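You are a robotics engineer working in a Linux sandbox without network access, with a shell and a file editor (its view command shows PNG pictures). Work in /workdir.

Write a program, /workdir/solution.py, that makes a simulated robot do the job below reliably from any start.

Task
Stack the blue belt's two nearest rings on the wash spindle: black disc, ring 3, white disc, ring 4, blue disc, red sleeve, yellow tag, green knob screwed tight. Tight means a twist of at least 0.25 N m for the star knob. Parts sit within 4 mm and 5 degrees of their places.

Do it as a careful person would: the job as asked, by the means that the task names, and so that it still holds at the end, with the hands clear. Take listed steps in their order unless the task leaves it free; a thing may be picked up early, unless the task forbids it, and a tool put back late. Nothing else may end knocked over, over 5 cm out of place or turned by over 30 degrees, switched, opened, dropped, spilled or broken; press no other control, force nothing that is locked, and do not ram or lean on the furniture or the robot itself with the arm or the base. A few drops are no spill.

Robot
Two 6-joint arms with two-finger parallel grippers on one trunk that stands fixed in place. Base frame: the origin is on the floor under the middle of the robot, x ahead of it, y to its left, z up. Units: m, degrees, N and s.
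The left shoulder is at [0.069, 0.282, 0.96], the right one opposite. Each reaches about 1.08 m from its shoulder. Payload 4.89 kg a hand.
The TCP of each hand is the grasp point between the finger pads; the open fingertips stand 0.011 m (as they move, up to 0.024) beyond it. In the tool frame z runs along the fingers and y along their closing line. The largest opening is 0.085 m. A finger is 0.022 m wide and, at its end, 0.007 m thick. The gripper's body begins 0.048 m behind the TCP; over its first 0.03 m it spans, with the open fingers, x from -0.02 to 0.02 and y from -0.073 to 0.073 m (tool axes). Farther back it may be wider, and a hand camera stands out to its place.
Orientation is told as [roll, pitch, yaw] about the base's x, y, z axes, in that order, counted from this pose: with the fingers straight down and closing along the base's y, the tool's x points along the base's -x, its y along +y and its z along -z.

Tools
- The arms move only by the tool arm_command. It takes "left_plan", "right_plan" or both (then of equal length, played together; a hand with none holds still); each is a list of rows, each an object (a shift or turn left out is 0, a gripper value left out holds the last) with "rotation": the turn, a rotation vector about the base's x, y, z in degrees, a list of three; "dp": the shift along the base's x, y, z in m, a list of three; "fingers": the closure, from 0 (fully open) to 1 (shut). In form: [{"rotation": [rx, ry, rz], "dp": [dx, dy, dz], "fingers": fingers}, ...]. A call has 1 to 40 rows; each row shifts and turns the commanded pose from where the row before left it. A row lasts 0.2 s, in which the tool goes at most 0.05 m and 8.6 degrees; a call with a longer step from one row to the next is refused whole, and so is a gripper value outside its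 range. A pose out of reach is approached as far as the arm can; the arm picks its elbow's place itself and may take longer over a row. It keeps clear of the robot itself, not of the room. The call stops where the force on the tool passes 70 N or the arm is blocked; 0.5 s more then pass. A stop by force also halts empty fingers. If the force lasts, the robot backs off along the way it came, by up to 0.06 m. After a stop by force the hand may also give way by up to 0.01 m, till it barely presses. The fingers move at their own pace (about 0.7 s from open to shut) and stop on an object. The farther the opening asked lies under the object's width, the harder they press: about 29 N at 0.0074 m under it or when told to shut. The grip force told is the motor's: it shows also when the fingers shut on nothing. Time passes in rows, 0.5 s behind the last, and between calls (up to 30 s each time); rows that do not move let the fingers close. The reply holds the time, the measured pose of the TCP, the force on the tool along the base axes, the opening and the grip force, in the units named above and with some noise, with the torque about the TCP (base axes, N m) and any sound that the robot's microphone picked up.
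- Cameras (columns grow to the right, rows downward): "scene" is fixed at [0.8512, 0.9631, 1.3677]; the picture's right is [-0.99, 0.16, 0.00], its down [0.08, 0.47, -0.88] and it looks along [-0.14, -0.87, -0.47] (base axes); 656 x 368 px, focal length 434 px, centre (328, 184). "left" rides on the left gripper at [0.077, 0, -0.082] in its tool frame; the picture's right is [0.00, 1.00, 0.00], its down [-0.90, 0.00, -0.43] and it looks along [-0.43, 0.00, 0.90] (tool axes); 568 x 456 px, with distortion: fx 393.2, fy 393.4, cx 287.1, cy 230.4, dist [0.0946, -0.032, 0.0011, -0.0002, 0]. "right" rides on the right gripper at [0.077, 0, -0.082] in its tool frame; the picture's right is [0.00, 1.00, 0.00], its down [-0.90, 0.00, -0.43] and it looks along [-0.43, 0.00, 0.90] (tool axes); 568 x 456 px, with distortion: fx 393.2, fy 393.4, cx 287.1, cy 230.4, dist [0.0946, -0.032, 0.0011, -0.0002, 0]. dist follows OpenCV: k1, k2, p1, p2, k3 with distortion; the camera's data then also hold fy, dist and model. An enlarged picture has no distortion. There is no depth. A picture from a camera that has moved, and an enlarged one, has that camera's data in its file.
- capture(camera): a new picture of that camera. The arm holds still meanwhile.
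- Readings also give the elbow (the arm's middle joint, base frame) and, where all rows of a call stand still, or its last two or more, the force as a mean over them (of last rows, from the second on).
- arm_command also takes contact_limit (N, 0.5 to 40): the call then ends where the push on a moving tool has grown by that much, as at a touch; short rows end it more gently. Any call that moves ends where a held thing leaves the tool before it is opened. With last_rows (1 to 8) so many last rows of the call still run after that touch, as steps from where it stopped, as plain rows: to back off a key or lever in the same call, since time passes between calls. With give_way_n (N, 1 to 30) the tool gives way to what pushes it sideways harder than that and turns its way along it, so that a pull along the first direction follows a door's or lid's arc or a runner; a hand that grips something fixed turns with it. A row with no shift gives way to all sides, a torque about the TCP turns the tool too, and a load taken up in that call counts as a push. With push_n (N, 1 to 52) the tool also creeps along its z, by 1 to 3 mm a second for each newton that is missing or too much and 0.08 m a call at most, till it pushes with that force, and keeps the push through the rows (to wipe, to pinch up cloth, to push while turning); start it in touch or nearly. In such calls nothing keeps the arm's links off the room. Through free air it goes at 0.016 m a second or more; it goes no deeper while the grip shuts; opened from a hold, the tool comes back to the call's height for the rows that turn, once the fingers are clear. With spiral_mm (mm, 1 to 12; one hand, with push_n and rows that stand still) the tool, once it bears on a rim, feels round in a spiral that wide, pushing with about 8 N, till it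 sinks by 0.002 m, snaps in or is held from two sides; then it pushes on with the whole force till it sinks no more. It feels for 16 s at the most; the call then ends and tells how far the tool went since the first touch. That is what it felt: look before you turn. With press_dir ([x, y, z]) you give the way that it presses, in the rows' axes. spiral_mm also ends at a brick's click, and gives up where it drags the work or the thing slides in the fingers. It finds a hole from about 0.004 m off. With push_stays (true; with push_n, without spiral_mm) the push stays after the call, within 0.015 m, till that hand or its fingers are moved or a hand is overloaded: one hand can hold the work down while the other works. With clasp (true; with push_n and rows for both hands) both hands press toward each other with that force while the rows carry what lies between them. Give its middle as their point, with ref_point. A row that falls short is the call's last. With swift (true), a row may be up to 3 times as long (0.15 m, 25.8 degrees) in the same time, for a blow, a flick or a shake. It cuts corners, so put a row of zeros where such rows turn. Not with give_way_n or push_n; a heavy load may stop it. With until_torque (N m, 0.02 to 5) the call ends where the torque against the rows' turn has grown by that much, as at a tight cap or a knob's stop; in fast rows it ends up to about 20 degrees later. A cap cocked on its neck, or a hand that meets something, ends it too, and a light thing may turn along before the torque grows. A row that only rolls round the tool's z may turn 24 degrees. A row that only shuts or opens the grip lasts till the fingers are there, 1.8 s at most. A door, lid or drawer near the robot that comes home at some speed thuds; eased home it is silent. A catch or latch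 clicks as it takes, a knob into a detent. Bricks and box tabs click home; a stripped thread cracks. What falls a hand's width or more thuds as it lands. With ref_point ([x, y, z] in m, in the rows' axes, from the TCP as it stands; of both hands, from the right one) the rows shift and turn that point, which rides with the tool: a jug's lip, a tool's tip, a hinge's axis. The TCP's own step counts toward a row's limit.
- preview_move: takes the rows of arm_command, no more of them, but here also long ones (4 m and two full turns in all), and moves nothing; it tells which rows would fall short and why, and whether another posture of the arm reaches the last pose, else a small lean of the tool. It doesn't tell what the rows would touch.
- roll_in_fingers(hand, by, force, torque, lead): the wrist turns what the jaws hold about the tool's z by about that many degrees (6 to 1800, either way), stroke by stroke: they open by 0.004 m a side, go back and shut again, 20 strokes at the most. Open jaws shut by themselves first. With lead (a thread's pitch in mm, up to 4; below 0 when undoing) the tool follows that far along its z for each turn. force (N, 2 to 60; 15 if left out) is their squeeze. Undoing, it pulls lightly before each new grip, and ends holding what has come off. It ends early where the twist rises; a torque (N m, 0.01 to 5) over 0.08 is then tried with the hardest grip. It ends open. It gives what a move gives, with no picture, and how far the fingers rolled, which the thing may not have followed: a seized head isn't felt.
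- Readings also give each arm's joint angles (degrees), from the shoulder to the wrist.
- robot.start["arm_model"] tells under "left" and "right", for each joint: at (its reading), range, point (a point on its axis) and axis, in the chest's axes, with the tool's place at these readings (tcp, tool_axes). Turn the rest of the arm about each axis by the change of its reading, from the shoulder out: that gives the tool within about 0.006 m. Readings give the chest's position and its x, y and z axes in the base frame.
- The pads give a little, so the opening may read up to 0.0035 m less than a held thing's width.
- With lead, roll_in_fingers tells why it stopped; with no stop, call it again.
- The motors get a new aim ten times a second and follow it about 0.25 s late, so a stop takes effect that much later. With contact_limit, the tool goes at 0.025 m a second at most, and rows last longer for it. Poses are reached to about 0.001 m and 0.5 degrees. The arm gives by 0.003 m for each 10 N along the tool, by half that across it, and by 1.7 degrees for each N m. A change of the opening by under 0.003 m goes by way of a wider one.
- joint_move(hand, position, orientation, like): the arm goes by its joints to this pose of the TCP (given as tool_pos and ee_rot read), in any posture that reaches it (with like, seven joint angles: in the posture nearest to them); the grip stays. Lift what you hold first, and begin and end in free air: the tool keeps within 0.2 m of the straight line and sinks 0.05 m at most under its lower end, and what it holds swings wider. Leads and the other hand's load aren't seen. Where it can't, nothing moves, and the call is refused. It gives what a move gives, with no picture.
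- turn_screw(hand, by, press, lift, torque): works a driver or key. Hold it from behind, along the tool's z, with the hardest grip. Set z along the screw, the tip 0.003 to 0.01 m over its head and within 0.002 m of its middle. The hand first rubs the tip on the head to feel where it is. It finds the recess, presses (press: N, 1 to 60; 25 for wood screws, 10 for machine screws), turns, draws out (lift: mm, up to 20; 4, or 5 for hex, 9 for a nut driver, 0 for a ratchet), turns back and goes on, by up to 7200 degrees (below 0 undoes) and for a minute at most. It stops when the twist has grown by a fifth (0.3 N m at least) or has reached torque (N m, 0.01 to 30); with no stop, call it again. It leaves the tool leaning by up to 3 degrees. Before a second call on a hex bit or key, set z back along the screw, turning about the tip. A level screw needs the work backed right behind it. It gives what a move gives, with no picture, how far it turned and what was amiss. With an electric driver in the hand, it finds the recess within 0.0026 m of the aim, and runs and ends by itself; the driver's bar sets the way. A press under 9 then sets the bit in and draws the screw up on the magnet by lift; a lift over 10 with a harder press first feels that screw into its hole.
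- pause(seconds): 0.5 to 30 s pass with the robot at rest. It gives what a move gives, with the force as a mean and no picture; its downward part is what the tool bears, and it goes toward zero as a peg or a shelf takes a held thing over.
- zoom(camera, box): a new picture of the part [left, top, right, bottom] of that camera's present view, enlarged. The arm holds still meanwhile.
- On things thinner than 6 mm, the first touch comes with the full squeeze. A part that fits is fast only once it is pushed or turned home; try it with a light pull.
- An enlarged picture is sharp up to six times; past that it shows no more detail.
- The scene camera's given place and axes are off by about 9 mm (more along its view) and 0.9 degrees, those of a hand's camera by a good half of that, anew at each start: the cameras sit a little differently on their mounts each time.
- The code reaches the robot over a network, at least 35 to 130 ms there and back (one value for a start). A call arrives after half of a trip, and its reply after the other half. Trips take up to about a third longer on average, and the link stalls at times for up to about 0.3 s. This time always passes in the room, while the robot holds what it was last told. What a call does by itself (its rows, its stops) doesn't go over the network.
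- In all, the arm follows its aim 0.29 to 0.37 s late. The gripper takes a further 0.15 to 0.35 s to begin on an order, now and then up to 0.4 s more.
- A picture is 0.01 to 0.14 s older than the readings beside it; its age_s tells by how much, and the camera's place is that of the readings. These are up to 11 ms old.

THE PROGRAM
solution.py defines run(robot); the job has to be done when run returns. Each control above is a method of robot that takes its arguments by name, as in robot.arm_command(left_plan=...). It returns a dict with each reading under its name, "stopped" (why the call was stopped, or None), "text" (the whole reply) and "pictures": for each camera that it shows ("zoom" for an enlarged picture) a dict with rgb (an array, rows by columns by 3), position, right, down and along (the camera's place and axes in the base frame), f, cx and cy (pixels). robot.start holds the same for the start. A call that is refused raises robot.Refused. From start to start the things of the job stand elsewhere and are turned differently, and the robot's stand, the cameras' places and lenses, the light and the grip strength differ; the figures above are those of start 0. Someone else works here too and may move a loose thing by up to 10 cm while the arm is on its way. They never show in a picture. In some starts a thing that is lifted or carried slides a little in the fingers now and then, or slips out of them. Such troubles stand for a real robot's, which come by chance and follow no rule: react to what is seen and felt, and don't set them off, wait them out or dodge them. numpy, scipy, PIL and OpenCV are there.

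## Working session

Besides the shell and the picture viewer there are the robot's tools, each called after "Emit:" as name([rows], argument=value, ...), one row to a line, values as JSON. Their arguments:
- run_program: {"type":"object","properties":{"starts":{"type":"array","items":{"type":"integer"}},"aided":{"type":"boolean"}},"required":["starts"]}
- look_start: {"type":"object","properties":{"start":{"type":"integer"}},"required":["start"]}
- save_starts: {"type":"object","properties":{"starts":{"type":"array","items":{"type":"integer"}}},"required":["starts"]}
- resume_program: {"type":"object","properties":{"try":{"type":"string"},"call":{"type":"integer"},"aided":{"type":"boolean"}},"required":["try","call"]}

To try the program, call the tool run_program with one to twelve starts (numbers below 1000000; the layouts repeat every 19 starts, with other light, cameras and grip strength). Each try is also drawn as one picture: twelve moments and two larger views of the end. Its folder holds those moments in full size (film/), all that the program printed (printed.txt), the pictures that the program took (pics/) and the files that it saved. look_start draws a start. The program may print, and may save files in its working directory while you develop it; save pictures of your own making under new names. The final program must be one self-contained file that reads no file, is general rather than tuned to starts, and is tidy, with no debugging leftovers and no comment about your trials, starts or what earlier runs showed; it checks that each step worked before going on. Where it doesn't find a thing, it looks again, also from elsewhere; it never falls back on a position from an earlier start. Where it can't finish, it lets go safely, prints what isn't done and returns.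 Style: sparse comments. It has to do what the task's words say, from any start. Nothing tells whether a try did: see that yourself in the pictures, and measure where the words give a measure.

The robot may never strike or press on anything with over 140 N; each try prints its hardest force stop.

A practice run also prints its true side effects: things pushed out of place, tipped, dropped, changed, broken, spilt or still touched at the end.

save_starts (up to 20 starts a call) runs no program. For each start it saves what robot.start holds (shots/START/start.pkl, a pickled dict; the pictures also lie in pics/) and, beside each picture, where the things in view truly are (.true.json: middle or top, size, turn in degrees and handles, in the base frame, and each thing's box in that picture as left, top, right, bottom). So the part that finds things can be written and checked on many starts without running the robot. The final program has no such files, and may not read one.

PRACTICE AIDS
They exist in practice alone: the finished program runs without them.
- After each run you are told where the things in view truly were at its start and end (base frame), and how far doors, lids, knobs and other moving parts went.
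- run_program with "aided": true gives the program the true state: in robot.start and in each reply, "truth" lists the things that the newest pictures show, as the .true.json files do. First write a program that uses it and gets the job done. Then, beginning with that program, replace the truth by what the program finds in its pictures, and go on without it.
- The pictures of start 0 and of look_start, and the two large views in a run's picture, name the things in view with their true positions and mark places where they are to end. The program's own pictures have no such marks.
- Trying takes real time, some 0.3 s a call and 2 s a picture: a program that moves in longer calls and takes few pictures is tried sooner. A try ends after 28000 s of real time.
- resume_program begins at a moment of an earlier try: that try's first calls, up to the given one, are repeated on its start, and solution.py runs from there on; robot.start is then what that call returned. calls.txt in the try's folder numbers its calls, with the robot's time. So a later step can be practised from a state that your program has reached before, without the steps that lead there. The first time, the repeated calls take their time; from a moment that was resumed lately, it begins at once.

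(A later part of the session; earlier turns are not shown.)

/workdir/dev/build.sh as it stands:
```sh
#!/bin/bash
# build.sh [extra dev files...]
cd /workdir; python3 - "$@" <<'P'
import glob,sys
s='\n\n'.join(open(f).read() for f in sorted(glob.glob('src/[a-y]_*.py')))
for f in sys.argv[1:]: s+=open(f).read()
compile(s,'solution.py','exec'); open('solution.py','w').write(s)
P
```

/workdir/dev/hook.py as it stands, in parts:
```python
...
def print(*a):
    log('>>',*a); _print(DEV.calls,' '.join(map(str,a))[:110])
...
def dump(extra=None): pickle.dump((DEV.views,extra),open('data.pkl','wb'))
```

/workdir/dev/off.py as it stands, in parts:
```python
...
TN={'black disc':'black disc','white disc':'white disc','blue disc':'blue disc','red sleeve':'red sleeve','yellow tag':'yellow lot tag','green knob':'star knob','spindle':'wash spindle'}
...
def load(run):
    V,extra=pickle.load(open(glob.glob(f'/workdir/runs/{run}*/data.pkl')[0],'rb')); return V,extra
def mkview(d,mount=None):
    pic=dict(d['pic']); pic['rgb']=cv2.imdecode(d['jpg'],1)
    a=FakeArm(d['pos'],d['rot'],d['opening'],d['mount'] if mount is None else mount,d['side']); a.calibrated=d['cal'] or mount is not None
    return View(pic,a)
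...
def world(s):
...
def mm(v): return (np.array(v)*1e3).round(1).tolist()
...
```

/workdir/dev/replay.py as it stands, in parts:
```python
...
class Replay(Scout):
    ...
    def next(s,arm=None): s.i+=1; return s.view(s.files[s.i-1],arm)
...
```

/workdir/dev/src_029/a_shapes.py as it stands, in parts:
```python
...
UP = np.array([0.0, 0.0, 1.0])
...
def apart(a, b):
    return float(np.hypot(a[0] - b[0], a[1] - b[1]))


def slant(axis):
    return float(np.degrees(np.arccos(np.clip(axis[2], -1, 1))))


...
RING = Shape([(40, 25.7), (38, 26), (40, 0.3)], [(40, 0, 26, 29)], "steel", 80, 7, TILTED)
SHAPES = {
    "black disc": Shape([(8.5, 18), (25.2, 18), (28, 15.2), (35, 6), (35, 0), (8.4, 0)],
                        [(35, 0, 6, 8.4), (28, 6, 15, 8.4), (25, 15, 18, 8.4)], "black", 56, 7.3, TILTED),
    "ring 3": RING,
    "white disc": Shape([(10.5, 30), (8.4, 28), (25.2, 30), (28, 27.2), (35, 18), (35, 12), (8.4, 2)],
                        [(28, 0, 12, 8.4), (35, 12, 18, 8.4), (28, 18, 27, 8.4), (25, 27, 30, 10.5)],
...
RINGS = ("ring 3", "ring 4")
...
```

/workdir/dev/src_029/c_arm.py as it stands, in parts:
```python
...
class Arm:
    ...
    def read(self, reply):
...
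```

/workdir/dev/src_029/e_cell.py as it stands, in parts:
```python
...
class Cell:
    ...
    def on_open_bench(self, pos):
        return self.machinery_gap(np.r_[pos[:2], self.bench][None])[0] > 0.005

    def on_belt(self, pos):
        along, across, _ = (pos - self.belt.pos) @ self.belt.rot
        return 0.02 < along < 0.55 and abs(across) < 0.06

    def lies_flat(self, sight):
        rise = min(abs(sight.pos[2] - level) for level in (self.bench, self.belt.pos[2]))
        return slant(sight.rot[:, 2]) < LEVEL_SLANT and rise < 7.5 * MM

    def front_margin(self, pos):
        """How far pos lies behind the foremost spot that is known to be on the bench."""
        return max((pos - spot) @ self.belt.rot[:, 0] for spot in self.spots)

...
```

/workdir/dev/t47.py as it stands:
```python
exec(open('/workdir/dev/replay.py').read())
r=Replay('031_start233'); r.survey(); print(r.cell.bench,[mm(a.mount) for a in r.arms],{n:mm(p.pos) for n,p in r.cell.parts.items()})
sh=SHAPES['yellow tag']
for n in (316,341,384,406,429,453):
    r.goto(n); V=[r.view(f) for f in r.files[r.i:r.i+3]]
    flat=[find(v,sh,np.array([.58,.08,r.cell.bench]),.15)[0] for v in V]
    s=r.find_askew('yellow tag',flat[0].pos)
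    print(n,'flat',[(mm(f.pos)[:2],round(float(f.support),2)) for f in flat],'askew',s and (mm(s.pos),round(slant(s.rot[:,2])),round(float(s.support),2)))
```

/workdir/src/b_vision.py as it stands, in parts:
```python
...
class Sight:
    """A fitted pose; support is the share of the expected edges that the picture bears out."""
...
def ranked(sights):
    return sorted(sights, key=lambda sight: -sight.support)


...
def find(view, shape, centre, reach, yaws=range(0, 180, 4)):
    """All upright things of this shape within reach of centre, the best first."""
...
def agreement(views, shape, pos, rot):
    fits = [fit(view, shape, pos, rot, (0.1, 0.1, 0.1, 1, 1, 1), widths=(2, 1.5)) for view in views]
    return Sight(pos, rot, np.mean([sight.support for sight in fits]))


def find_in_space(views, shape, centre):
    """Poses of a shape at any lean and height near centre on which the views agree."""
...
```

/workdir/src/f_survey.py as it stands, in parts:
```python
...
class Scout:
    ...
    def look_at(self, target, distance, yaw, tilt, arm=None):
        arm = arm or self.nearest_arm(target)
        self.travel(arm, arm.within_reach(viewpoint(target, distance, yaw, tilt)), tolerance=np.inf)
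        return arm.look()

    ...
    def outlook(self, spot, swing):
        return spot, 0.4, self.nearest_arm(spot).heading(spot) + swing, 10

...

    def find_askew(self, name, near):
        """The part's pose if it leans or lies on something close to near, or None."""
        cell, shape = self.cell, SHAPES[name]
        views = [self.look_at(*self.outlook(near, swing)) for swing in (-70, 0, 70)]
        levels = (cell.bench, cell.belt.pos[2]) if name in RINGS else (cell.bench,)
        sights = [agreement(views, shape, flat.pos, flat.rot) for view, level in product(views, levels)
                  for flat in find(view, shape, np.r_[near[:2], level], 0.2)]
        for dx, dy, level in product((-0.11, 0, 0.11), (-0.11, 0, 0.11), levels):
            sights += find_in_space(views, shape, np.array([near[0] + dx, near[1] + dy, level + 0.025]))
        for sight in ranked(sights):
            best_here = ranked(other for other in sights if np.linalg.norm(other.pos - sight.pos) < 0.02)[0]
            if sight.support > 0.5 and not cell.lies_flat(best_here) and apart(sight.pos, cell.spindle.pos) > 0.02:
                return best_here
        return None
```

Emit:
run_program(starts=[233,234,220,222,226,230,231,238], aided=true)

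```text
start 233: the program ran to its end; ended at 242 s after 108 calls; force stops 0; side effects: none; picture: runs/032_start233/film.png
truly, at the start (base frame, m): wash spindle middle [0.654, -0.13, 0.874], turned 141.0 degrees; black disc middle [0.572, 0.27, 0.809], turned 152.0 degrees; white disc middle [0.586, 0.067, 0.815], turned 83.0 degrees; blue disc middle [0.69, 0.181, 0.816], turned -71.0 degrees; red sleeve middle [0.55, 0.368, 0.81], turned 86.0 degrees; yellow lot tag middle [0.542, 0.174, 0.805], turned -109.0 degrees; steel ring middle [0.829, -0.273, 0.893], turned 12.0 degrees; steel ring middle [0.945, -0.26, 0.893], turned -65.0 degrees; star knob middle [0.693, 0.372, 0.811], turned -46.0 degrees; steel ring middle [0.809, 0.293, 0.818], turned -90.0 degrees; bench scale tare button middle [0.774, 0.415, 0.819], slid to -0.0 (shut 0.0, open 0.002); parts tray middle [0.855, 0.2, 0.809], turned -90.0 degrees
truly, at the end (base frame, m): wash spindle middle [0.654, -0.13, 0.874], turned 141.0 degrees; black disc middle [0.572, 0.27, 0.809], turned 152.0 degrees; white disc middle [0.586, 0.067, 0.815], turned 83.0 degrees; blue disc middle [0.69, 0.181, 0.816], turned -71.0 degrees; red sleeve middle [0.55, 0.368, 0.81], turned 86.0 degrees; yellow lot tag middle [0.542, 0.174, 0.805], turned -109.0 degrees; steel ring middle [0.829, -0.273, 0.893], turned 12.0 degrees; steel ring middle [0.945, -0.26, 0.893], turned -65.0 degrees; star knob middle [0.693, 0.372, 0.811], turned -46.0 degrees
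truly, parts that move: bench scale tare button slides from 0 (shut) to 2 (open) mm: -0 at the start, -0 to -0 on the way, -0 at the end; gauge block drawer slides from 0 (shut) to 360 (open) mm: 0 at the start, 0 to 0 on the way, 0 at the end; demagnetiser pulse button slides from 0 (shut) to 4 (open) mm: -0 at the start, -0 to -0 on the way, -0 at the end

start 234: the program ran to its end; ended at 242 s after 108 calls; force stops 0; side effects: none; picture: runs/032_start234/film.png
truly, at the start (base frame, m): wash spindle middle [0.688, -0.264, 0.874], turned 2.0 degrees; black disc middle [0.612, 0.33, 0.809], turned 71.0 degrees; white disc middle [0.65, 0.0, 0.815], turned -110.0 degrees; blue disc middle [0.725, 0.272, 0.816], turned 14.0 degrees; red sleeve middle [0.606, 0.206, 0.81], turned 119.0 degrees; yellow lot tag middle [0.744, 0.013, 0.805], turned 139.0 degrees; steel ring middle [0.907, -0.31, 0.893], turned -20.0 degrees; steel ring middle [0.995, -0.31, 0.893], turned -65.0 degrees; star knob middle [0.638, 0.137, 0.811], turned -62.0 degrees; steel ring middle [0.859, 0.243, 0.818], turned -90.0 degrees; bench scale tare button middle [0.824, 0.365, 0.819], slid to -0.0 (shut 0.0, open 0.002)
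truly, at the end (base frame, m): wash spindle middle [0.688, -0.264, 0.874], turned 2.0 degrees; black disc middle [0.612, 0.33, 0.809], turned 71.0 degrees; white disc middle [0.65, 0.0, 0.815], turned -110.0 degrees; blue disc middle [0.725, 0.272, 0.816], turned 14.0 degrees; red sleeve middle [0.606, 0.206, 0.81], turned 119.0 degrees; yellow lot tag middle [0.744, 0.013, 0.805], turned 139.0 degrees; steel ring middle [0.907, -0.31, 0.893], turned -20.0 degrees; steel ring middle [0.995, -0.31, 0.893], turned -65.0 degrees; star knob middle [0.638, 0.137, 0.811], turned -62.0 degrees
truly, parts that move: bench scale tare button slides from 0 (shut) to 2 (open) mm: -0 at the start, -0 to -0 on the way, -0 at the end; gauge block drawer slides from 0 (shut) to 360 (open) mm: 0 at the start, 0 to 0 on the way, 0 at the end; demagnetiser pulse button slides from 0 (shut) to 4 (open) mm: -0 at the start, -0 to -0 on the way, -0 at the end

start 220: the program ran to its end; ended at 234 s after 108 calls; force stops 0; side effects: none; picture: runs/032_start220/film.png
truly, at the start (base frame, m): wash spindle middle [0.578, -0.097, 0.874], turned -93.0 degrees; black disc middle [0.507, 0.095, 0.809], turned 145.0 degrees; white disc middle [0.625, 0.077, 0.815], turned 130.0 degrees; blue disc middle [0.481, 0.362, 0.816], turned 180.0 degrees; red sleeve middle [0.618, 0.308, 0.81], turned -163.0 degrees; yellow lot tag middle [0.631, 0.429, 0.805], turned -141.0 degrees; steel ring middle [0.796, -0.21, 0.893], turned -23.0 degrees; steel ring middle [0.917, -0.216, 0.893], turned -65.0 degrees; star knob middle [0.502, 0.269, 0.811], turned -54.0 degrees; steel ring middle [0.759, 0.343, 0.818], turned -90.0 degrees; bench scale tare button middle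 [0.724, 0.465, 0.819], slid to -0.0 (shut 0.0, open 0.002); parts tray middle [0.805, 0.25, 0.809], turned -90.0 degrees; steel ring middle [0.852, 0.343, 0.818], turned -39.0 degrees; steel ring middle [0.852, 0.25, 0.818], turned -22.0 degrees; bench scale middle [0.81, 0.52, 0.809], turned -90.0 degrees
truly, at the end (base frame, m): wash spindle middle [0.578, -0.097, 0.874], turned -93.0 degrees; black disc middle [0.507, 0.095, 0.809], turned 145.0 degrees; white disc middle [0.625, 0.077, 0.815], turned 130.0 degrees; blue disc middle [0.481, 0.362, 0.816], turned 180.0 degrees; red sleeve middle [0.618, 0.308, 0.81], turned -163.0 degrees; yellow lot tag middle [0.631, 0.429, 0.805], turned -141.0 degrees; steel ring middle [0.796, -0.21, 0.893], turned -23.0 degrees; steel ring middle [0.917, -0.216, 0.893], turned -65.0 degrees; star knob middle [0.502, 0.269, 0.811], turned -54.0 degrees
truly, parts that move: bench scale tare button slides from 0 (shut) to 2 (open) mm: -0 at the start, -0 to -0 on the way, -0 at the end; gauge block drawer slides from 0 (shut) to 360 (open) mm: 0 at the start, 0 to 0 on the way, 0 at the end; demagnetiser pulse button slides from 0 (shut) to 4 (open) mm: -0 at the start, -0 to -0 on the way, -0 at the end

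start 222: the program ran to its end; ended at 236 s after 108 calls; force stops 0; side effects: none; picture: runs/032_start222/film.png
truly, at the start (base frame, m): wash spindle middle [0.534, -0.158, 0.874], turned 56.0 degrees; black disc middle [0.436, 0.043, 0.809], turned 42.0 degrees; white disc middle [0.55, 0.037, 0.815], turned -36.0 degrees; blue disc middle [0.605, 0.195, 0.816], turned -99.0 degrees; red sleeve middle [0.528, 0.215, 0.81], turned 176.0 degrees; yellow lot tag middle [0.453, 0.226, 0.805], turned -66.0 degrees; steel ring middle [0.759, -0.299, 0.893], turned 10.0 degrees; steel ring middle [0.882, -0.31, 0.893], turned 112.0 degrees; star knob middle [0.462, 0.334, 0.811], turned 40.0 degrees; bench scale tare button middle [0.674, 0.365, 0.819], slid to -0.0 (shut 0.0, open 0.002); steel ring middle [0.709, 0.243, 0.818], turned -90.0 degrees; steel ring middle [0.802, 0.243, 0.818], turned -39.0 degrees; bench scale middle [0.76, 0.42, 0.809], turned -90.0 degrees; parts tray middle [0.755, 0.15, 0.809], turned -90.0 degrees; steel ring middle [0.802, 0.15, 0.818], turned -22.0 degrees; demagnetiser pulse button middle [0.918, 0.218, 0.856], slid to -0.0 (shut 0.0, open 0.004)
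truly, at the end (base frame, m): wash spindle middle [0.534, -0.158, 0.874], turned 56.0 degrees; black disc middle [0.436, 0.043, 0.809], turned 42.0 degrees; white disc middle [0.55, 0.037, 0.815], turned -36.0 degrees; blue disc middle [0.605, 0.195, 0.816], turned -99.0 degrees; red sleeve middle [0.528, 0.215, 0.81], turned 176.0 degrees; yellow lot tag middle [0.453, 0.226, 0.805], turned -66.0 degrees; steel ring middle [0.759, -0.299, 0.893], turned 10.0 degrees; steel ring middle [0.882, -0.31, 0.893], turned 112.0 degrees; star knob middle [0.462, 0.334, 0.811], turned 40.0 degrees
truly, parts that move: bench scale tare button slides from 0 (shut) to 2 (open) mm: -0 at the start, -0 to -0 on the way, -0 at the end; demagnetiser pulse button slides from 0 (shut) to 4 (open) mm: -0 at the start, -0 to -0 on the way, -0 at the end; gauge block drawer slides from 0 (shut) to 360 (open) mm: 0 at the start, 0 to 0 on the way, 0 at the end; height gauge lever turns from 0 (shut) to 60 (open) degrees: -0 at the start, -0 to -0 on the way, -0 at the end; ramp roller turns from 0 (shut) to 360 (open) degrees: 0 at the start, 0 to 0 on the way, 0 at the end

start 226: the program ran to its end; ended at 235 s after 108 calls; force stops 0; side effects: none; picture: runs/032_start226/film.png
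truly, at the start (base frame, m): wash spindle middle [0.74, -0.242, 0.874], turned 32.0 degrees; black disc middle [0.651, -0.106, 0.809], turned -112.0 degrees; white disc middle [0.79, -0.088, 0.815], turned 110.0 degrees; blue disc middle [0.684, 0.148, 0.816], turned -60.0 degrees; red sleeve middle [0.814, 0.126, 0.81], turned 126.0 degrees; yellow lot tag middle [0.68, 0.299, 0.805], turned -106.0 degrees; steel ring middle [0.961, -0.339, 0.893], turned 2.0 degrees; steel ring middle [1.11, -0.384, 0.893], turned 5.0 degrees; star knob middle [0.798, 0.302, 0.811], turned -169.0 degrees
truly, at the end (base frame, m): wash spindle middle [0.74, -0.242, 0.874], turned 32.0 degrees; black disc middle [0.651, -0.106, 0.809], turned -112.0 degrees; white disc middle [0.79, -0.088, 0.815], turned 110.0 degrees; blue disc middle [0.684, 0.148, 0.816], turned -60.0 degrees; red sleeve middle [0.814, 0.126, 0.81], turned 126.0 degrees; yellow lot tag middle [0.68, 0.299, 0.805], turned -106.0 degrees; steel ring middle [0.961, -0.339, 0.893], turned 2.0 degrees; steel ring middle [1.11, -0.384, 0.893], turned 5.0 degrees; star knob middle [0.798, 0.302, 0.811], turned -169.0 degrees
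truly, parts that move: bench scale tare button slides from 0 (shut) to 2 (open) mm: -0 at the start, -0 to -0 on the way, -0 at the end; gauge block drawer slides from 0 (shut) to 360 (open) mm: 0 at the start, 0 to 0 on the way, 0 at the end; demagnetiser pulse button slides from 0 (shut) to 4 (open) mm: -0 at the start, -0 to -0 on the way, -0 at the end

start 230: the program ran to its end; ended at 245 s after 108 calls; force stops 0; side effects: none; picture: runs/032_start230/film.png
truly, at the start (base frame, m): wash spindle middle [0.717, -0.145, 0.874], turned 43.0 degrees; black disc middle [0.69, 0.084, 0.809], turned -142.0 degrees; white disc middle [0.805, -0.007, 0.815], turned -15.0 degrees; blue disc middle [0.734, 0.216, 0.816], turned -123.0 degrees; red sleeve middle [0.597, 0.332, 0.81], turned -170.0 degrees; yellow lot tag middle [0.606, 0.223, 0.805], turned -92.0 degrees; steel ring middle [0.901, -0.257, 0.893], turned -18.0 degrees; steel ring middle [0.995, -0.261, 0.893], turned -65.0 degrees; star knob middle [0.693, 0.349, 0.811], turned 105.0 degrees
truly, at the end (base frame, m): wash spindle middle [0.717, -0.145, 0.874], turned 43.0 degrees; black disc middle [0.69, 0.084, 0.809], turned -142.0 degrees; white disc middle [0.805, -0.007, 0.815], turned -15.0 degrees; blue disc middle [0.734, 0.216, 0.816], turned -123.0 degrees; red sleeve middle [0.597, 0.332, 0.81], turned -170.0 degrees; yellow lot tag middle [0.606, 0.223, 0.805], turned -92.0 degrees; steel ring middle [0.901, -0.257, 0.893], turned -18.0 degrees; steel ring middle [0.995, -0.261, 0.893], turned -65.0 degrees; star knob middle [0.693, 0.349, 0.811], turned 105.0 degrees
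truly, parts that move: bench scale tare button slides from 0 (shut) to 2 (open) mm: -0 at the start, -0 to -0 on the way, -0 at the end; gauge block drawer slides from 0 (shut) to 360 (open) mm: 0 at the start, 0 to 0 on the way, 0 at the end; demagnetiser pulse button slides from 0 (shut) to 4 (open) mm: -0 at the start, -0 to -0 on the way, -0 at the end

start 231: the program ran to its end; ended at 246 s after 108 calls; force stops 0; side effects: none; picture: runs/032_start231/film.png
truly, at the start (base frame, m): wash spindle middle [0.829, -0.049, 0.874], turned 131.0 degrees; black disc middle [0.555, 0.174, 0.809], turned -145.0 degrees; white disc middle [0.615, 0.05, 0.815], turned 161.0 degrees; blue disc middle [0.743, 0.213, 0.816], turned -75.0 degrees; red sleeve middle [0.752, 0.387, 0.81], turned 59.0 degrees; yellow lot tag middle [0.75, 0.121, 0.805], turned 148.0 degrees; steel ring middle [0.9, -0.206, 0.893], turned -17.0 degrees; steel ring middle [0.995, -0.21, 0.893], turned -65.0 degrees; star knob middle [0.643, 0.3, 0.811], turned -81.0 degrees; steel ring middle [0.859, 0.343, 0.818], turned -90.0 degrees; bench scale tare button middle [0.824, 0.465, 0.819], slid to -0.0 (shut 0.0, open 0.002)
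truly, at the end (base frame, m): wash spindle middle [0.829, -0.049, 0.874], turned 131.0 degrees; black disc middle [0.555, 0.174, 0.809], turned -145.0 degrees; white disc middle [0.615, 0.05, 0.815], turned 161.0 degrees; blue disc middle [0.743, 0.213, 0.816], turned -75.0 degrees; red sleeve middle [0.752, 0.387, 0.81], turned 59.0 degrees; yellow lot tag middle [0.75, 0.121, 0.805], turned 148.0 degrees; steel ring middle [0.9, -0.206, 0.893], turned -17.0 degrees; steel ring middle [0.995, -0.21, 0.893], turned -65.0 degrees; star knob middle [0.643, 0.3, 0.811], turned -81.0 degrees
truly, parts that move: bench scale tare button slides from 0 (shut) to 2 (open) mm: -0 at the start, -0 to -0 on the way, -0 at the end; gauge block drawer slides from 0 (shut) to 360 (open) mm: 0 at the start, 0 to 0 on the way, 0 at the end; demagnetiser pulse button slides from 0 (shut) to 4 (open) mm: -0 at the start, -0 to -0 on the way, -0 at the end

start 238: the program ran to its end; ended at 236 s after 108 calls; force stops 0; side effects: none; picture: runs/032_start238/film.png
truly, at the start (base frame, m): wash spindle middle [0.663, -0.411, 0.874], turned 102.0 degrees; black disc middle [0.737, -0.085, 0.809], turned -1.0 degrees; white disc middle [0.609, 0.202, 0.815], turned -18.0 degrees; blue disc middle [0.709, 0.126, 0.816], turned -90.0 degrees; red sleeve middle [0.524, 0.174, 0.81], turned -141.0 degrees; yellow lot tag middle [0.577, 0.061, 0.805], turned 16.0 degrees; steel ring middle [0.84, -0.305, 0.893], turned -15.0 degrees; steel ring middle [0.987, -0.286, 0.893], turned -145.0 degrees; star knob middle [0.559, -0.11, 0.811], turned 35.0 degrees
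truly, at the end (base frame, m): wash spindle middle [0.663, -0.411, 0.874], turned 102.0 degrees; black disc middle [0.737, -0.085, 0.809], turned -1.0 degrees; white disc middle [0.609, 0.202, 0.815], turned -18.0 degrees; blue disc middle [0.709, 0.126, 0.816], turned -90.0 degrees; red sleeve middle [0.524, 0.174, 0.81], turned -141.0 degrees; yellow lot tag middle [0.577, 0.061, 0.805], turned 16.0 degrees; steel ring middle [0.84, -0.305, 0.893], turned -15.0 degrees; steel ring middle [0.987, -0.286, 0.893], turned -145.0 degrees; star knob middle [0.559, -0.11, 0.811], turned 35.0 degrees
truly, parts that move: bench scale tare button slides from 0 (shut) to 2 (open) mm: -0 at the start, -0 to -0 on the way, -0 at the end; gauge block drawer slides from 0 (shut) to 360 (open) mm: 0 at the start, 0 to 0 on the way, 0 at the end; demagnetiser pulse button slides from 0 (shut) to 4 (open) mm: -0 at the start, -0 to -0 on the way, -0 at the end
```

```bash
cd /workdir; dev/build.sh; cat > dev/t48.py <<'E'
import os
os.environ['OMP_NUM_THREADS']='1'; os.environ['OPENBLAS_NUM_THREADS']='1'
exec(open('/workdir/dev/off.py').read())
cv2.setNumThreads(1)
def cases():
    C=[]
    for f in sorted(glob.glob('runs/032*/flat.pkl')):
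        for c in pickle.load(open(f,'rb')): C.append(dict(run=f[5:-9],name=c['name'],near=c['near'],views=c['views'],bench=c['bench'],true=c['pos']+UP*SHAPES[c['name']].height/2,tilt=0,fine=True))
    for f in sorted(glob.glob('runs/02[23]*/cases.pkl')):
        for c in pickle.load(open(f,'rb')):
            if c['truth'] and len(c['views'])>=3: C.append(dict(run=f[5:-10],name=c['name'],near=c['at'],views=c['views'][:3],bench=.7995,true=np.array(c['truth']['centre']),tilt=c['truth'].get('tilt'),fine=c['fine']))
    return C
def job(i):
    c=C[i]; sh=SHAPES[c['name']]; V=[mkview(d) for d in c['views']]; near=c['near']; L=(c['bench'],c['bench']+.08) if sh is RING else (c['bench'],)
    flat=[agreement(V,sh,s.pos,s.rot) for v,z in product(V,L) for s in find(v,sh,np.r_[near[:2],z],.2)]
    free=[s for dx,dy,z in product((-.11,0,.11),(-.11,0,.11),L) for s in find_in_space(V,sh,np.array([near[0]+dx,near[1]+dy,z+.025]))]
    t=lambda S:[(s.pos,s.rot,s.support) for s in S]
    return dict({k:v for k,v in c.items() if k!='views'},flat=t(flat),free=t(free),truth=c['views'][-1]['truth'])
C=cases(); print(len(C),flush=True)
import multiprocessing as mp
pickle.dump(mp.Pool(2).map(job,range(len(C)),1),open('dev/askew.pkl','wb'))
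E
time python3 dev/t48.py
```

```text
96
Still running in the background as job /tmp/bash_jobs.1000/d0f7f4f1a699 (pid 5899).
```

```bash
cd /workdir; ls runs/031_start234/pics | grep png | tail -20 | tr '\n' ' '; python3 - <<'E'
import glob,cv2,numpy as np
fs=sorted(glob.glob('runs/031_start234/pics/*.png'))[-17:-7]
ims=[]
for f in fs:
    im=cv2.resize(cv2.imread(f),(380,305),interpolation=cv2.INTER_AREA); cv2.putText(im,f.split('/')[-1][:-4],(5,18),0,.6,(0,0,255),2); ims.append(im)
cv2.imwrite('pics/tag234.png',np.vstack([np.hstack(ims[i:i+5]) for i in range(0,len(ims),5)]))
E
```

```text
270_right.png 282_right.png 283_zoom.png 286_right.png 288_right.png 296_right.png 298_right.png 306_right.png 307_zoom.png 312_right.png 314_right.png 315_zoom.png 318_right.png 320_right.png 330_right.png 332_right.png 342_right.png 346_right.png 350_right.png 355_right.png 
```

View /workdir/pics/tag234.png

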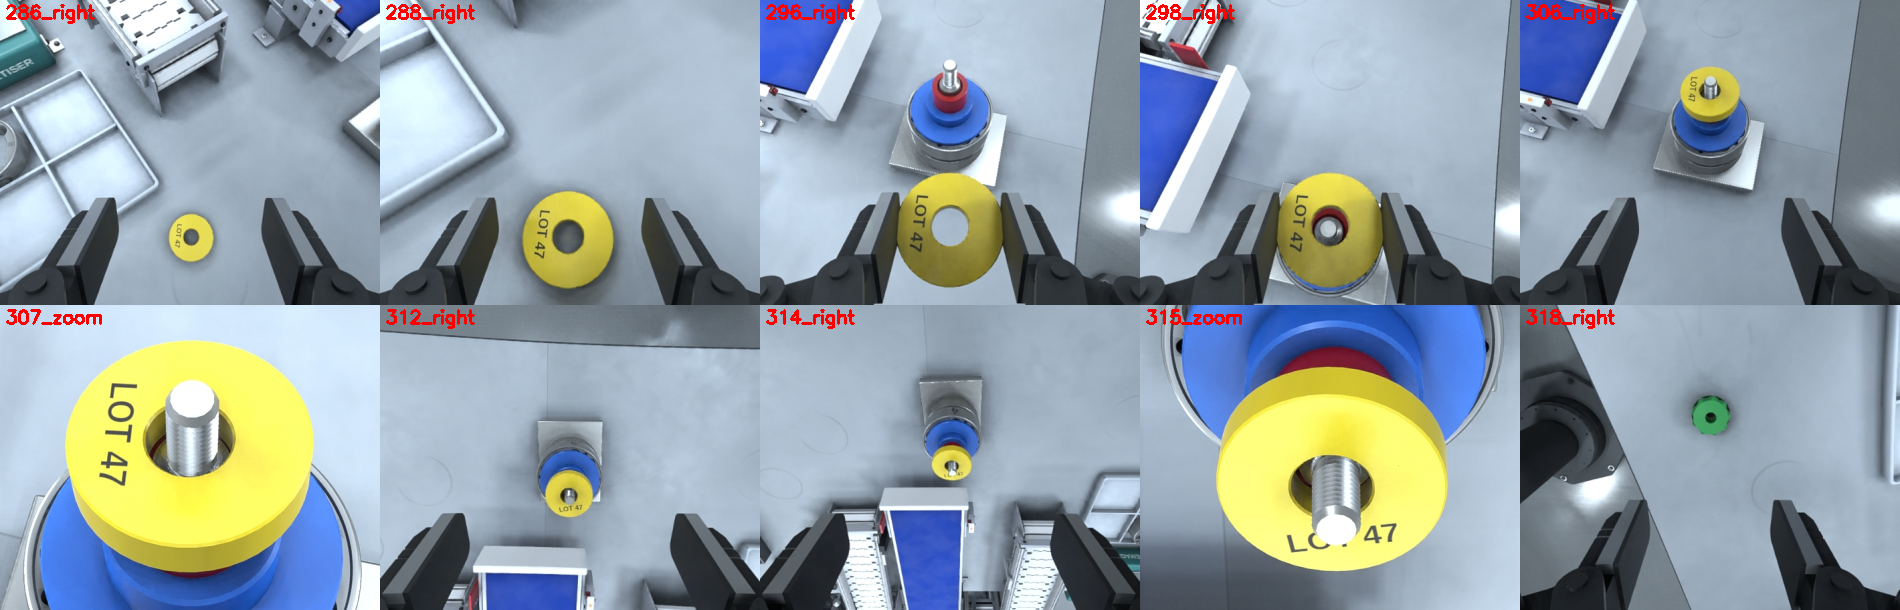

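```bash
cd /workdir; cat > dev/t49.py <<'E'
exec(open('/workdir/dev/off.py').read())
R=pickle.load(open('dev/askew.pkl','rb'))
def d(c,s): return np.linalg.norm(s[0]+s[1][:,2]*SHAPES[c['name']].height/2-c['true'])
def flatq(c,s): return slant(s[1][:,2])<8 and min(abs(s[0][2]-c['bench']-h) for h in (0,.08))<.0075
best=lambda S:max([s[2] for s in S],default=0)
for c in R:
    here=lambda S:[s for s in S if d(c,s)<.02]; away=lambda S:[s for s in S if d(c,s)>=.02]
    a=best(here(c['flat'])); b=best([s for s in here(c['free']) if flatq(c,s)]); k=best([s for s in here(c['free']) if not flatq(c,s)])
    w=max([s for s in away(c['free']) if not flatq(c,s)],key=lambda s:s[2],default=None)
    c['row']=(a,b,k,w[2] if w else 0)
    if not c['fine'] or k>a-.12 or (w and w[2]>.45) or a<.6:
        print('%-13s %-10s tilt %3s fine %d z %3.0f| flat %.2f freeflat %.2f askew %.2f | elsewhere %s'%(c['run'],c['name'],c['tilt'],c['fine'],(c['true'][2]-SHAPES[c['name']].height/2-.8)*1e3,a,b,k,w and '%.2f t%.0f d%.0f z%.0f'%(w[2],slant(w[1][:,2]),d(c,w)*1e3,(w[0][2]-.8)*1e3)))
F=[c['row'] for c in R if c['fine']]
print(len(F),'flat cases; old misread',sum(k>.5 and k>b for a,b,k,w in F),'new misread',sum(k>.5 and k>max(a,b) for a,b,k,w in F),'elsewhere>0.5',sum(w>.5 for *_,w in F))
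E
python3 dev/t49.py
```

```text
032_start220  ring 4     tilt   0 fine 1 z  79| flat 0.76 freeflat 0.50 askew 0.36 | elsewhere 0.50 t82 d170 z63
032_start222  yellow tag tilt   0 fine 1 z  -1| flat 0.82 freeflat 0.00 askew 0.75 | elsewhere None
032_start222  ring 3     tilt   0 fine 1 z  79| flat 0.83 freeflat 0.84 askew 0.49 | elsewhere 0.47 t89 d160 z50
032_start222  ring 4     tilt   0 fine 1 z  79| flat 0.83 freeflat 0.84 askew 0.52 | elsewhere 0.57 t9 d124 z76
032_start226  yellow tag tilt   0 fine 1 z  -1| flat 0.84 freeflat 0.83 askew 0.76 | elsewhere None
032_start226  ring 4     tilt   0 fine 1 z  79| flat 0.00 freeflat 0.00 askew 0.00 | elsewhere 0.26 t82 d223 z-65
032_start230  ring 4     tilt   0 fine 1 z  79| flat 0.84 freeflat 0.00 askew 0.45 | elsewhere 0.55 t83 d198 z33
032_start231  yellow tag tilt   0 fine 1 z  -1| flat 0.84 freeflat 0.00 askew 0.77 | elsewhere None
032_start233  ring 3     tilt   0 fine 1 z  80| flat 0.89 freeflat 0.73 askew 0.54 | elsewhere 0.67 t85 d169 z-4
032_start233  ring 4     tilt   0 fine 1 z  80| flat 0.92 freeflat 0.91 askew 0.44 | elsewhere 0.54 t93 d181 z34
032_start234  ring 3     tilt   0 fine 1 z  79| flat 0.87 freeflat 0.61 askew 0.00 | elsewhere 0.45 t98 d127 z31
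032_start238  ring 3     tilt   0 fine 1 z  79| flat 0.86 freeflat 0.87 askew 0.00 | elsewhere 0.48 t91 d76 z68
032_start238  ring 4     tilt   0 fine 1 z  79| flat 0.85 freeflat 0.60 askew 0.39 | elsewhere 0.49 t89 d208 z55
022_start14   black disc tilt   0 fine 1 z   0| flat 0.30 freeflat 0.00 askew 0.00 | elsewhere None
022_start14   ring 3     tilt  12 fine 0 z  88| flat 0.00 freeflat 0.00 askew 0.76 | elsewhere 0.31 t90 d259 z0
022_start14   red sleeve tilt  90 fine 0 z   3| flat 0.00 freeflat 0.00 askew 0.71 | elsewhere None
022_start14   yellow tag tilt   0 fine 1 z   0| flat 0.41 freeflat 0.00 askew 0.00 | elsewhere None
022_start14   yellow tag tilt 135 fine 0 z  14| flat 0.30 freeflat 0.00 askew 0.60 | elsewhere None
022_start14   green knob tilt   0 fine 0 z  10| flat 0.39 freeflat 0.00 askew 0.87 | elsewhere None
022_start14   black disc tilt  16 fine 0 z   9| flat 0.35 freeflat 0.00 askew 0.81 | elsewhere 0.20 t89 d280 z-94
022_start3    black disc tilt   0 fine 1 z   0| flat 0.30 freeflat 0.00 askew 0.00 | elsewhere None
022_start3    blue disc  tilt   0 fine 0 z  10| flat 0.36 freeflat 0.00 askew 0.91 | elsewhere None
022_start3    red sleeve tilt  90 fine 0 z   3| flat 0.00 freeflat 0.00 askew 0.63 | elsewhere None
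022_start3    green knob tilt 180 fine 0 z   0| flat 0.00 freeflat 0.56 askew 0.53 | elsewhere None
022_start3    ring 4     tilt  90 fine 0 z  27| flat 0.00 freeflat 0.00 askew 0.48 | elsewhere 0.27 t88 d58 z-16
023_start0    ring 4     tilt  34 fine 0 z  99| flat 0.00 freeflat 0.00 askew 0.65 | elsewhere 0.32 t93 d240 z25
023_start1    ring 3     tilt  90 fine 0 z  47| flat 0.00 freeflat 0.00 askew 0.00 | elsewhere 0.22 t90 d52 z14
023_start1    ring 4     tilt  90 fine 0 z  47| flat 0.00 freeflat 0.00 askew 0.00 | elsewhere 0.44 t87 d86 z-20
023_start1    blue disc  tilt   0 fine 0 z  30| flat 0.00 freeflat 0.00 askew 0.86 | elsewhere None
023_start1    yellow tag tilt  42 fine 0 z  14| flat 0.00 freeflat 0.00 askew 0.81 | elsewhere None
023_start1    red sleeve tilt  90 fine 0 z   3| flat 0.00 freeflat 0.00 askew 0.50 | elsewhere None
023_start11   ring 4     tilt   0 fine 0 z 106| flat 0.00 freeflat 0.00 askew 0.51 | elsewhere 0.34 t95 d276 z7
023_start11   red sleeve tilt  90 fine 0 z   3| flat 0.00 freeflat 0.00 askew 0.63 | elsewhere None
023_start11   black disc tilt 180 fine 0 z   0| flat 0.00 freeflat 0.00 askew 0.00 | elsewhere 0.32 t93 d116 z-3
023_start11   yellow tag tilt  90 fine 0 z  18| flat 0.00 freeflat 0.00 askew 0.77 | elsewhere None
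023_start13   yellow tag tilt   0 fine 0 z  30| flat 0.00 freeflat 0.00 askew 0.86 | elsewhere None
023_start13   green knob tilt 180 fine 0 z   0| flat 0.59 freeflat 0.64 askew 0.36 | elsewhere None
023_start2    ring 4     tilt  28 fine 0 z  17| flat 0.36 freeflat 0.00 askew 0.55 | elsewhere 0.50 t15 d54 z8
023_start2    blue disc  tilt  25 fine 0 z   9| flat 0.00 freeflat 0.00 askew 0.74 | elsewhere None
023_start2    white disc tilt 153 fine 0 z  10| flat 0.00 freeflat 0.00 askew 0.67 | elsewhere 0.04 t97 d168 z7
023_start5    blue disc  tilt   0 fine 0 z  30| flat 0.00 freeflat 0.00 askew 0.89 | elsewhere None
023_start5    black disc tilt  48 fine 0 z  22| flat 0.00 freeflat 0.00 askew 0.72 | elsewhere 0.35 t93 d168 z23
023_start5    ring 4     tilt  12 fine 0 z  88| flat 0.34 freeflat 0.00 askew 0.84 | elsewhere 0.60 t9 d172 z-0
023_start5    red sleeve tilt  90 fine 0 z   3| flat 0.00 freeflat 0.00 askew 0.77 | elsewhere 0.08 t90 d29 z32
023_start7    blue disc  tilt 180 fine 0 z   0| flat 0.54 freeflat 0.59 askew 0.00 | elsewhere None
67 flat cases; old misread 4 new misread 0 elsewhere>0.5 4
```

```bash
cd /workdir; python3 - <<'E'
p='src/f_survey.py'; s=open(p).read()
old=s[s.index('    def find_askew'):]
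new='''    def find_askew(self, name, near):
        """The part's pose if it leans or lies on something close to near; None if it rather seems to lie flat."""
        cell, shape = self.cell, SHAPES[name]
        views = [self.look_at(*self.outlook(near, swing)) for swing in (-70, 0, 70)]
        levels = (cell.bench, cell.belt.pos[2]) if name in RINGS else (cell.bench,)
        flat = [agreement(views, shape, sight.pos, sight.rot) for view, level in product(views, levels)
                for sight in find(view, shape, np.r_[near[:2], level], 0.2)
                if cell.on_open_bench(sight.pos) or cell.on_belt(sight.pos)]
        askew = [sight for dx, dy, level in product((-0.11, 0, 0.11), (-0.11, 0, 0.11), levels)
                 for sight in find_in_space(views, shape, np.array([near[0] + dx, near[1] + dy, level + 0.025]))
                 if not cell.lies_flat(sight)]
        needed = max([0.5] + [sight.support + 0.05 for sight in flat if not cell.is_another(name, sight.pos)])
        return next((sight for sight in ranked(askew)
                     if sight.support > needed and not cell.is_another(name, sight.pos)), None)
'''
open(p,'w').write(s.replace(old,new))
p='src/e_cell.py'; s=open(p).read()
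s=s.replace('''    def front_margin(self, pos):''','''    def is_another(self, name, pos):
        """Whether what is seen at pos belongs to the spindle or is one of the other parts."""
        others = [part.pos for other, part in self.parts.items() if other != name]
        return apart(pos, self.spindle.pos) < 0.02 or any(np.linalg.norm(pos - place) < 0.012 for place in others)

    def front_margin(self, pos):''')
open(p,'w').write(s)
E
cat > dev/t50.py <<'E'
exec(open('/workdir/dev/off.py').read())
import re
R=pickle.load(open('dev/askew.pkl','rb')); W={}
n=dict(flat_ok=0,flat_bad=0,found=0,missed=0,wrong=0)
for c in R:
    s=int(re.search(r'start(\d+)',c['run'])[1])%19
    cell=world(s)[1]; cell.bench=c['bench']; name=c['name']; sh=SHAPES[name]
    for k,p in cell.parts.items():
        xs=[np.array(x['centre'])-UP*SHAPES[k].height/2 for x in c['truth'] if x['name']==TN.get(k,'steel ring') and np.linalg.norm(x['centre']-c['true'])>.005]
        if xs and k!=name: p.pos=min(xs,key=lambda q:np.linalg.norm(q-p.pos))
    if name in RINGS and c['fine'] and apart(cell.parts[name].pos,c['true'])>.05 and c['run'][:3]=='032': print('order differs',c['run'])
    flat=[Sight(*x) for x in c['flat'] if cell.on_open_bench(x[0]) or cell.on_belt(x[0])]; askew=[Sight(*x) for x in c['free'] if not cell.lies_flat(Sight(*x))]
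    needed=max([.5]+[x.support+.05 for x in flat if not cell.is_another(name,x.pos)])
    r=next((x for x in ranked(askew) if x.support>needed and not cell.is_another(name,x.pos)),None)
    e=r and np.linalg.norm(r.pos+r.rot[:,2]*sh.height/2-c['true'])
    k=('flat_bad' if r else 'flat_ok') if c['fine'] else 'missed' if not r else 'found' if e<.006 else 'wrong'
    n[k]+=1
    if k not in('flat_ok','found'): print(k,c['run'],name,c['tilt'],'z %.0f'%((c['true'][2]-sh.height/2-.8)*1e3),'needed %.2f'%needed,r and (round(r.support,2),mm(e)))
print(n)
E
python3 dev/t50.py; python3 dev/t47.py | tail -6
```

```text
missed 022_start3 ring 4 90 z 27 needed 0.50 None
missed 023_start1 ring 3 90 z 47 needed 0.50 None
missed 023_start1 ring 4 90 z 47 needed 0.50 None
missed 023_start1 red sleeve 90 z 3 needed 0.50 None
missed 023_start11 black disc 180 z 0 needed 0.50 None
missed 023_start13 green knob 180 z 0 needed 0.64 None
missed 023_start7 blue disc 180 z 0 needed 0.59 None
{'flat_ok': 67, 'flat_bad': 0, 'found': 22, 'missed': 7, 'wrong': 0}
316 flat [([625.1, 41.0], 0.81), ([625.2, 41.1], 0.78), ([625.0, 41.3], 0.81)] askew None
341 flat [([621.7, 30.9], 0.86), ([621.6, 30.8], 0.79), ([621.9, 31.2], 0.79)] askew None
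384 flat [([611.3, 70.6], 0.82), ([611.2, 70.4], 0.83), ([611.2, 70.4], 0.76)] askew None
406 flat [([622.0, 62.6], 0.8), ([621.9, 62.6], 0.8), ([622.2, 63.0], 0.76)] askew None
429 flat [([637.0, 66.0], 0.82), ([636.4, 66.0], 0.8), ([637.0, 65.8], 0.76)] askew None
453 flat [([653.6, 68.1], 0.79), ([653.5, 67.9], 0.82), ([653.7, 68.2], 0.83)] askew None
```

```bash
cd /workdir; python3 - <<'E'
p='src/e_cell.py'; s=open(p).read()
old=s[s.index('    def is_another'):s.index('    def front_margin')]
new='''    def is_another(self, name, pos):
        """Whether what is seen at pos belongs to the spindle or is the other ring."""
        twins = [part.pos for other, part in self.parts.items() if other != name and SHAPES[other] is SHAPES[name]]
        return apart(pos, self.spindle.pos) < 0.02 or any(np.linalg.norm(pos - twin) < 0.02 for twin in twins)

'''
open(p,'w').write(s.replace(old,new))
E
python3 dev/t50.py | tail -1; dev/build.sh dev/hook.py dev/x2.py dev/x5.py
```

```text
{'flat_ok': 67, 'flat_bad': 0, 'found': 22, 'missed': 7, 'wrong': 0}
```

Emit:
run_program(starts=[233,222,231,230], aided=true)

```text
start 233: the program ran to its end; ended at 1240 s after 461 calls; force stops 0; side effects: ws sleeve on the floor; picture: runs/033_start233/film.png
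truly, at the start (base frame, m): wash spindle middle [0.654, -0.13, 0.874], turned 141.0 degrees; black disc middle [0.572, 0.27, 0.809], turned 152.0 degrees; white disc middle [0.586, 0.067, 0.815], turned 83.0 degrees; blue disc middle [0.69, 0.181, 0.816], turned -71.0 degrees; red sleeve middle [0.55, 0.368, 0.81], turned 86.0 degrees; yellow lot tag middle [0.542, 0.174, 0.805], turned -109.0 degrees; steel ring middle [0.829, -0.273, 0.893], turned 12.0 degrees; steel ring middle [0.945, -0.26, 0.893], turned -65.0 degrees; star knob middle [0.693, 0.372, 0.811], turned -46.0 degrees; steel ring middle [0.809, 0.293, 0.818], turned -90.0 degrees; bench scale tare button middle [0.774, 0.415, 0.819], slid to -0.0 (shut 0.0, open 0.002); parts tray middle [0.855, 0.2, 0.809], turned -90.0 degrees
truly, at the end (base frame, m): wash spindle middle [0.654, -0.13, 0.874], turned 141.0 degrees; black disc middle [0.599, 0.369, 0.809], turned 88.0 degrees; white disc middle [0.583, 0.036, 0.818], turned 87.0 degrees; blue disc middle [0.644, 0.044, 0.816], turned -155.0 degrees; red sleeve middle [0.228, 0.108, 0.013], turned 83.0 degrees; yellow lot tag middle [0.673, 0.162, 0.805], turned -80.0 degrees; steel ring middle [0.641, -0.239, 0.813], turned 156.0 degrees; steel ring middle [0.614, 0.271, 0.813], turned -113.0 degrees; star knob middle [0.693, 0.372, 0.811], turned -46.0 degrees
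truly, parts that move: bench scale tare button slides from 0 (shut) to 2 (open) mm: -0 at the start, -0 to -0 on the way, -0 at the end; gauge block drawer slides from 0 (shut) to 360 (open) mm: 0 at the start, 0 to 0 on the way, 0 at the end; demagnetiser pulse button slides from 0 (shut) to 4 (open) mm: -0 at the start, -0 to -0 on the way, -0 at the end; gauge platen slides from 0 (shut) to 55 (open) mm: -0 at the start, -0 to -0 on the way, -0 at the end; demagnetiser switch turns from 0 (shut) to 60 (open) degrees: 0 at the start, 0 to 0 on the way, 0 at the end

start 222: the program ran to its end; ended at 1210 s after 482 calls; force stops 0; side effects: ws sleeve on the floor; picture: runs/033_start222/film.png
truly, at the start (base frame, m): wash spindle middle [0.534, -0.158, 0.874], turned 56.0 degrees; black disc middle [0.436, 0.043, 0.809], turned 42.0 degrees; white disc middle [0.55, 0.037, 0.815], turned -36.0 degrees; blue disc middle [0.605, 0.195, 0.816], turned -99.0 degrees; red sleeve middle [0.528, 0.215, 0.81], turned 176.0 degrees; yellow lot tag middle [0.453, 0.226, 0.805], turned -66.0 degrees; steel ring middle [0.759, -0.299, 0.893], turned 10.0 degrees; steel ring middle [0.882, -0.31, 0.893], turned 112.0 degrees; star knob middle [0.462, 0.334, 0.811], turned 40.0 degrees; bench scale tare button middle [0.674, 0.365, 0.819], slid to -0.0 (shut 0.0, open 0.002); steel ring middle [0.709, 0.243, 0.818], turned -90.0 degrees; steel ring middle [0.802, 0.243, 0.818], turned -39.0 degrees; bench scale middle [0.76, 0.42, 0.809], turned -90.0 degrees; parts tray middle [0.755, 0.15, 0.809], turned -90.0 degrees; steel ring middle [0.802, 0.15, 0.818], turned -22.0 degrees; demagnetiser pulse button middle [0.918, 0.218, 0.856], slid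 to -0.0 (shut 0.0, open 0.004)
truly, at the end (base frame, m): wash spindle middle [0.534, -0.158, 0.874], turned 56.0 degrees; black disc middle [0.476, 0.002, 0.809], turned 30.0 degrees; white disc middle [0.546, 0.008, 0.815], turned -43.0 degrees; blue disc middle [0.549, 0.143, 0.816], turned 170.0 degrees; yellow lot tag middle [0.533, 0.263, 0.805], turned -30.0 degrees; steel ring middle [0.759, -0.299, 0.893], turned 10.0 degrees; steel ring middle [0.814, -0.302, 0.909], turned 111.0 degrees; star knob middle [0.462, 0.334, 0.811], turned 40.0 degrees
truly, parts that move: bench scale tare button slides from 0 (shut) to 2 (open) mm: -0 at the start, -0 to -0 on the way, -0 at the end; demagnetiser pulse button slides from 0 (shut) to 4 (open) mm: -0 at the start, -0 to -0 on the way, -0 at the end; gauge block drawer slides from 0 (shut) to 360 (open) mm: 0 at the start, 0 to 0 on the way, 0 at the end; ramp roller turns from 0 (shut) to 360 (open) degrees: 0 at the start, 0 to 0 on the way, 0 at the end; height gauge lever turns from 0 (shut) to 60 (open) degrees: -0 at the start, -0 to -0 on the way, -0 at the end; gauge platen slides from 0 (shut) to 55 (open) mm: -0 at the start, -0 to -0 on the way, -0 at the end

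start 231: the program ran to its end; ended at 1167 s after 429 calls; force stops 0; side effects: none; picture: runs/033_start231/film.png
truly, at the start (base frame, m): wash spindle middle [0.829, -0.049, 0.874], turned 131.0 degrees; black disc middle [0.555, 0.174, 0.809], turned -145.0 degrees; white disc middle [0.615, 0.05, 0.815], turned 161.0 degrees; blue disc middle [0.743, 0.213, 0.816], turned -75.0 degrees; red sleeve middle [0.752, 0.387, 0.81], turned 59.0 degrees; yellow lot tag middle [0.75, 0.121, 0.805], turned 148.0 degrees; steel ring middle [0.9, -0.206, 0.893], turned -17.0 degrees; steel ring middle [0.995, -0.21, 0.893], turned -65.0 degrees; star knob middle [0.643, 0.3, 0.811], turned -81.0 degrees; steel ring middle [0.859, 0.343, 0.818], turned -90.0 degrees; bench scale tare button middle [0.824, 0.465, 0.819], slid to -0.0 (shut 0.0, open 0.002)
truly, at the end (base frame, m): wash spindle middle [0.829, -0.049, 0.874], turned 131.0 degrees; black disc middle [0.626, 0.129, 0.809], turned -151.0 degrees; white disc middle [0.665, 0.089, 0.818], turned 151.0 degrees; blue disc middle [0.712, 0.205, 0.816], turned -75.0 degrees; red sleeve middle [0.794, 0.26, 0.81], turned -175.0 degrees; yellow lot tag middle [0.776, 0.028, 0.805], turned 126.0 degrees; steel ring middle [0.845, -0.088, 0.859], turned 82.0 degrees; steel ring middle [0.939, -0.182, 0.893], turned -37.0 degrees; star knob middle [0.643, 0.3, 0.811], turned -81.0 degrees
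truly, parts that move: bench scale tare button slides from 0 (shut) to 2 (open) mm: -0 at the start, -0 to -0 on the way, -0 at the end; gauge block drawer slides from 0 (shut) to 360 (open) mm: 0 at the start, 0 to 0 on the way, 0 at the end; demagnetiser pulse button slides from 0 (shut) to 4 (open) mm: -0 at the start, -0 to -0 on the way, -0 at the end; demagnetiser switch turns from 0 (shut) to 60 (open) degrees: 0 at the start, 0 to 0 on the way, 0 at the end; gauge platen slides from 0 (shut) to 55 (open) mm: -0 at the start, -0 to -0 on the way, -0 at the end

start 230: the program ran to its end; ended at 1217 s after 448 calls; force stops 0; side effects: ws sleeve on the floor; picture: runs/033_start230/film.png
truly, at the start (base frame, m): wash spindle middle [0.717, -0.145, 0.874], turned 43.0 degrees; black disc middle [0.69, 0.084, 0.809], turned -142.0 degrees; white disc middle [0.805, -0.007, 0.815], turned -15.0 degrees; blue disc middle [0.734, 0.216, 0.816], turned -123.0 degrees; red sleeve middle [0.597, 0.332, 0.81], turned -170.0 degrees; yellow lot tag middle [0.606, 0.223, 0.805], turned -92.0 degrees; steel ring middle [0.901, -0.257, 0.893], turned -18.0 degrees; steel ring middle [0.995, -0.261, 0.893], turned -65.0 degrees; star knob middle [0.693, 0.349, 0.811], turned 105.0 degrees
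truly, at the end (base frame, m): wash spindle middle [0.717, -0.145, 0.874], turned 43.0 degrees; black disc middle [0.684, 0.035, 0.809], turned -152.0 degrees; white disc middle [0.855, -0.046, 0.815], turned -15.0 degrees; blue disc middle [0.733, 0.084, 0.816], turned -151.0 degrees; red sleeve middle [0.277, 0.009, 0.01], turned -36.0 degrees; yellow lot tag middle [0.626, 0.066, 0.805], turned -111.0 degrees; steel ring middle [0.626, -0.268, 0.813], turned -16.0 degrees; steel ring middle [0.641, 0.192, 0.813], turned -27.0 degrees; star knob middle [0.693, 0.349, 0.811], turned 105.0 degrees
truly, parts that move: bench scale tare button slides from 0 (shut) to 2 (open) mm: -0 at the start, -0 to -0 on the way, -0 at the end; gauge block drawer slides from 0 (shut) to 360 (open) mm: 0 at the start, 0 to 0 on the way, 0 at the end; demagnetiser pulse button slides from 0 (shut) to 4 (open) mm: -0 at the start, -0 to -0 on the way, -0 at the end; demagnetiser switch turns from 0 (shut) to 60 (open) degrees: 0 at the start, 0 to 0 on the way, 0 at the end; gauge platen slides from 0 (shut) to 55 (open) mm: -0 at the start, -0 to -0 on the way, -0 at the end
```

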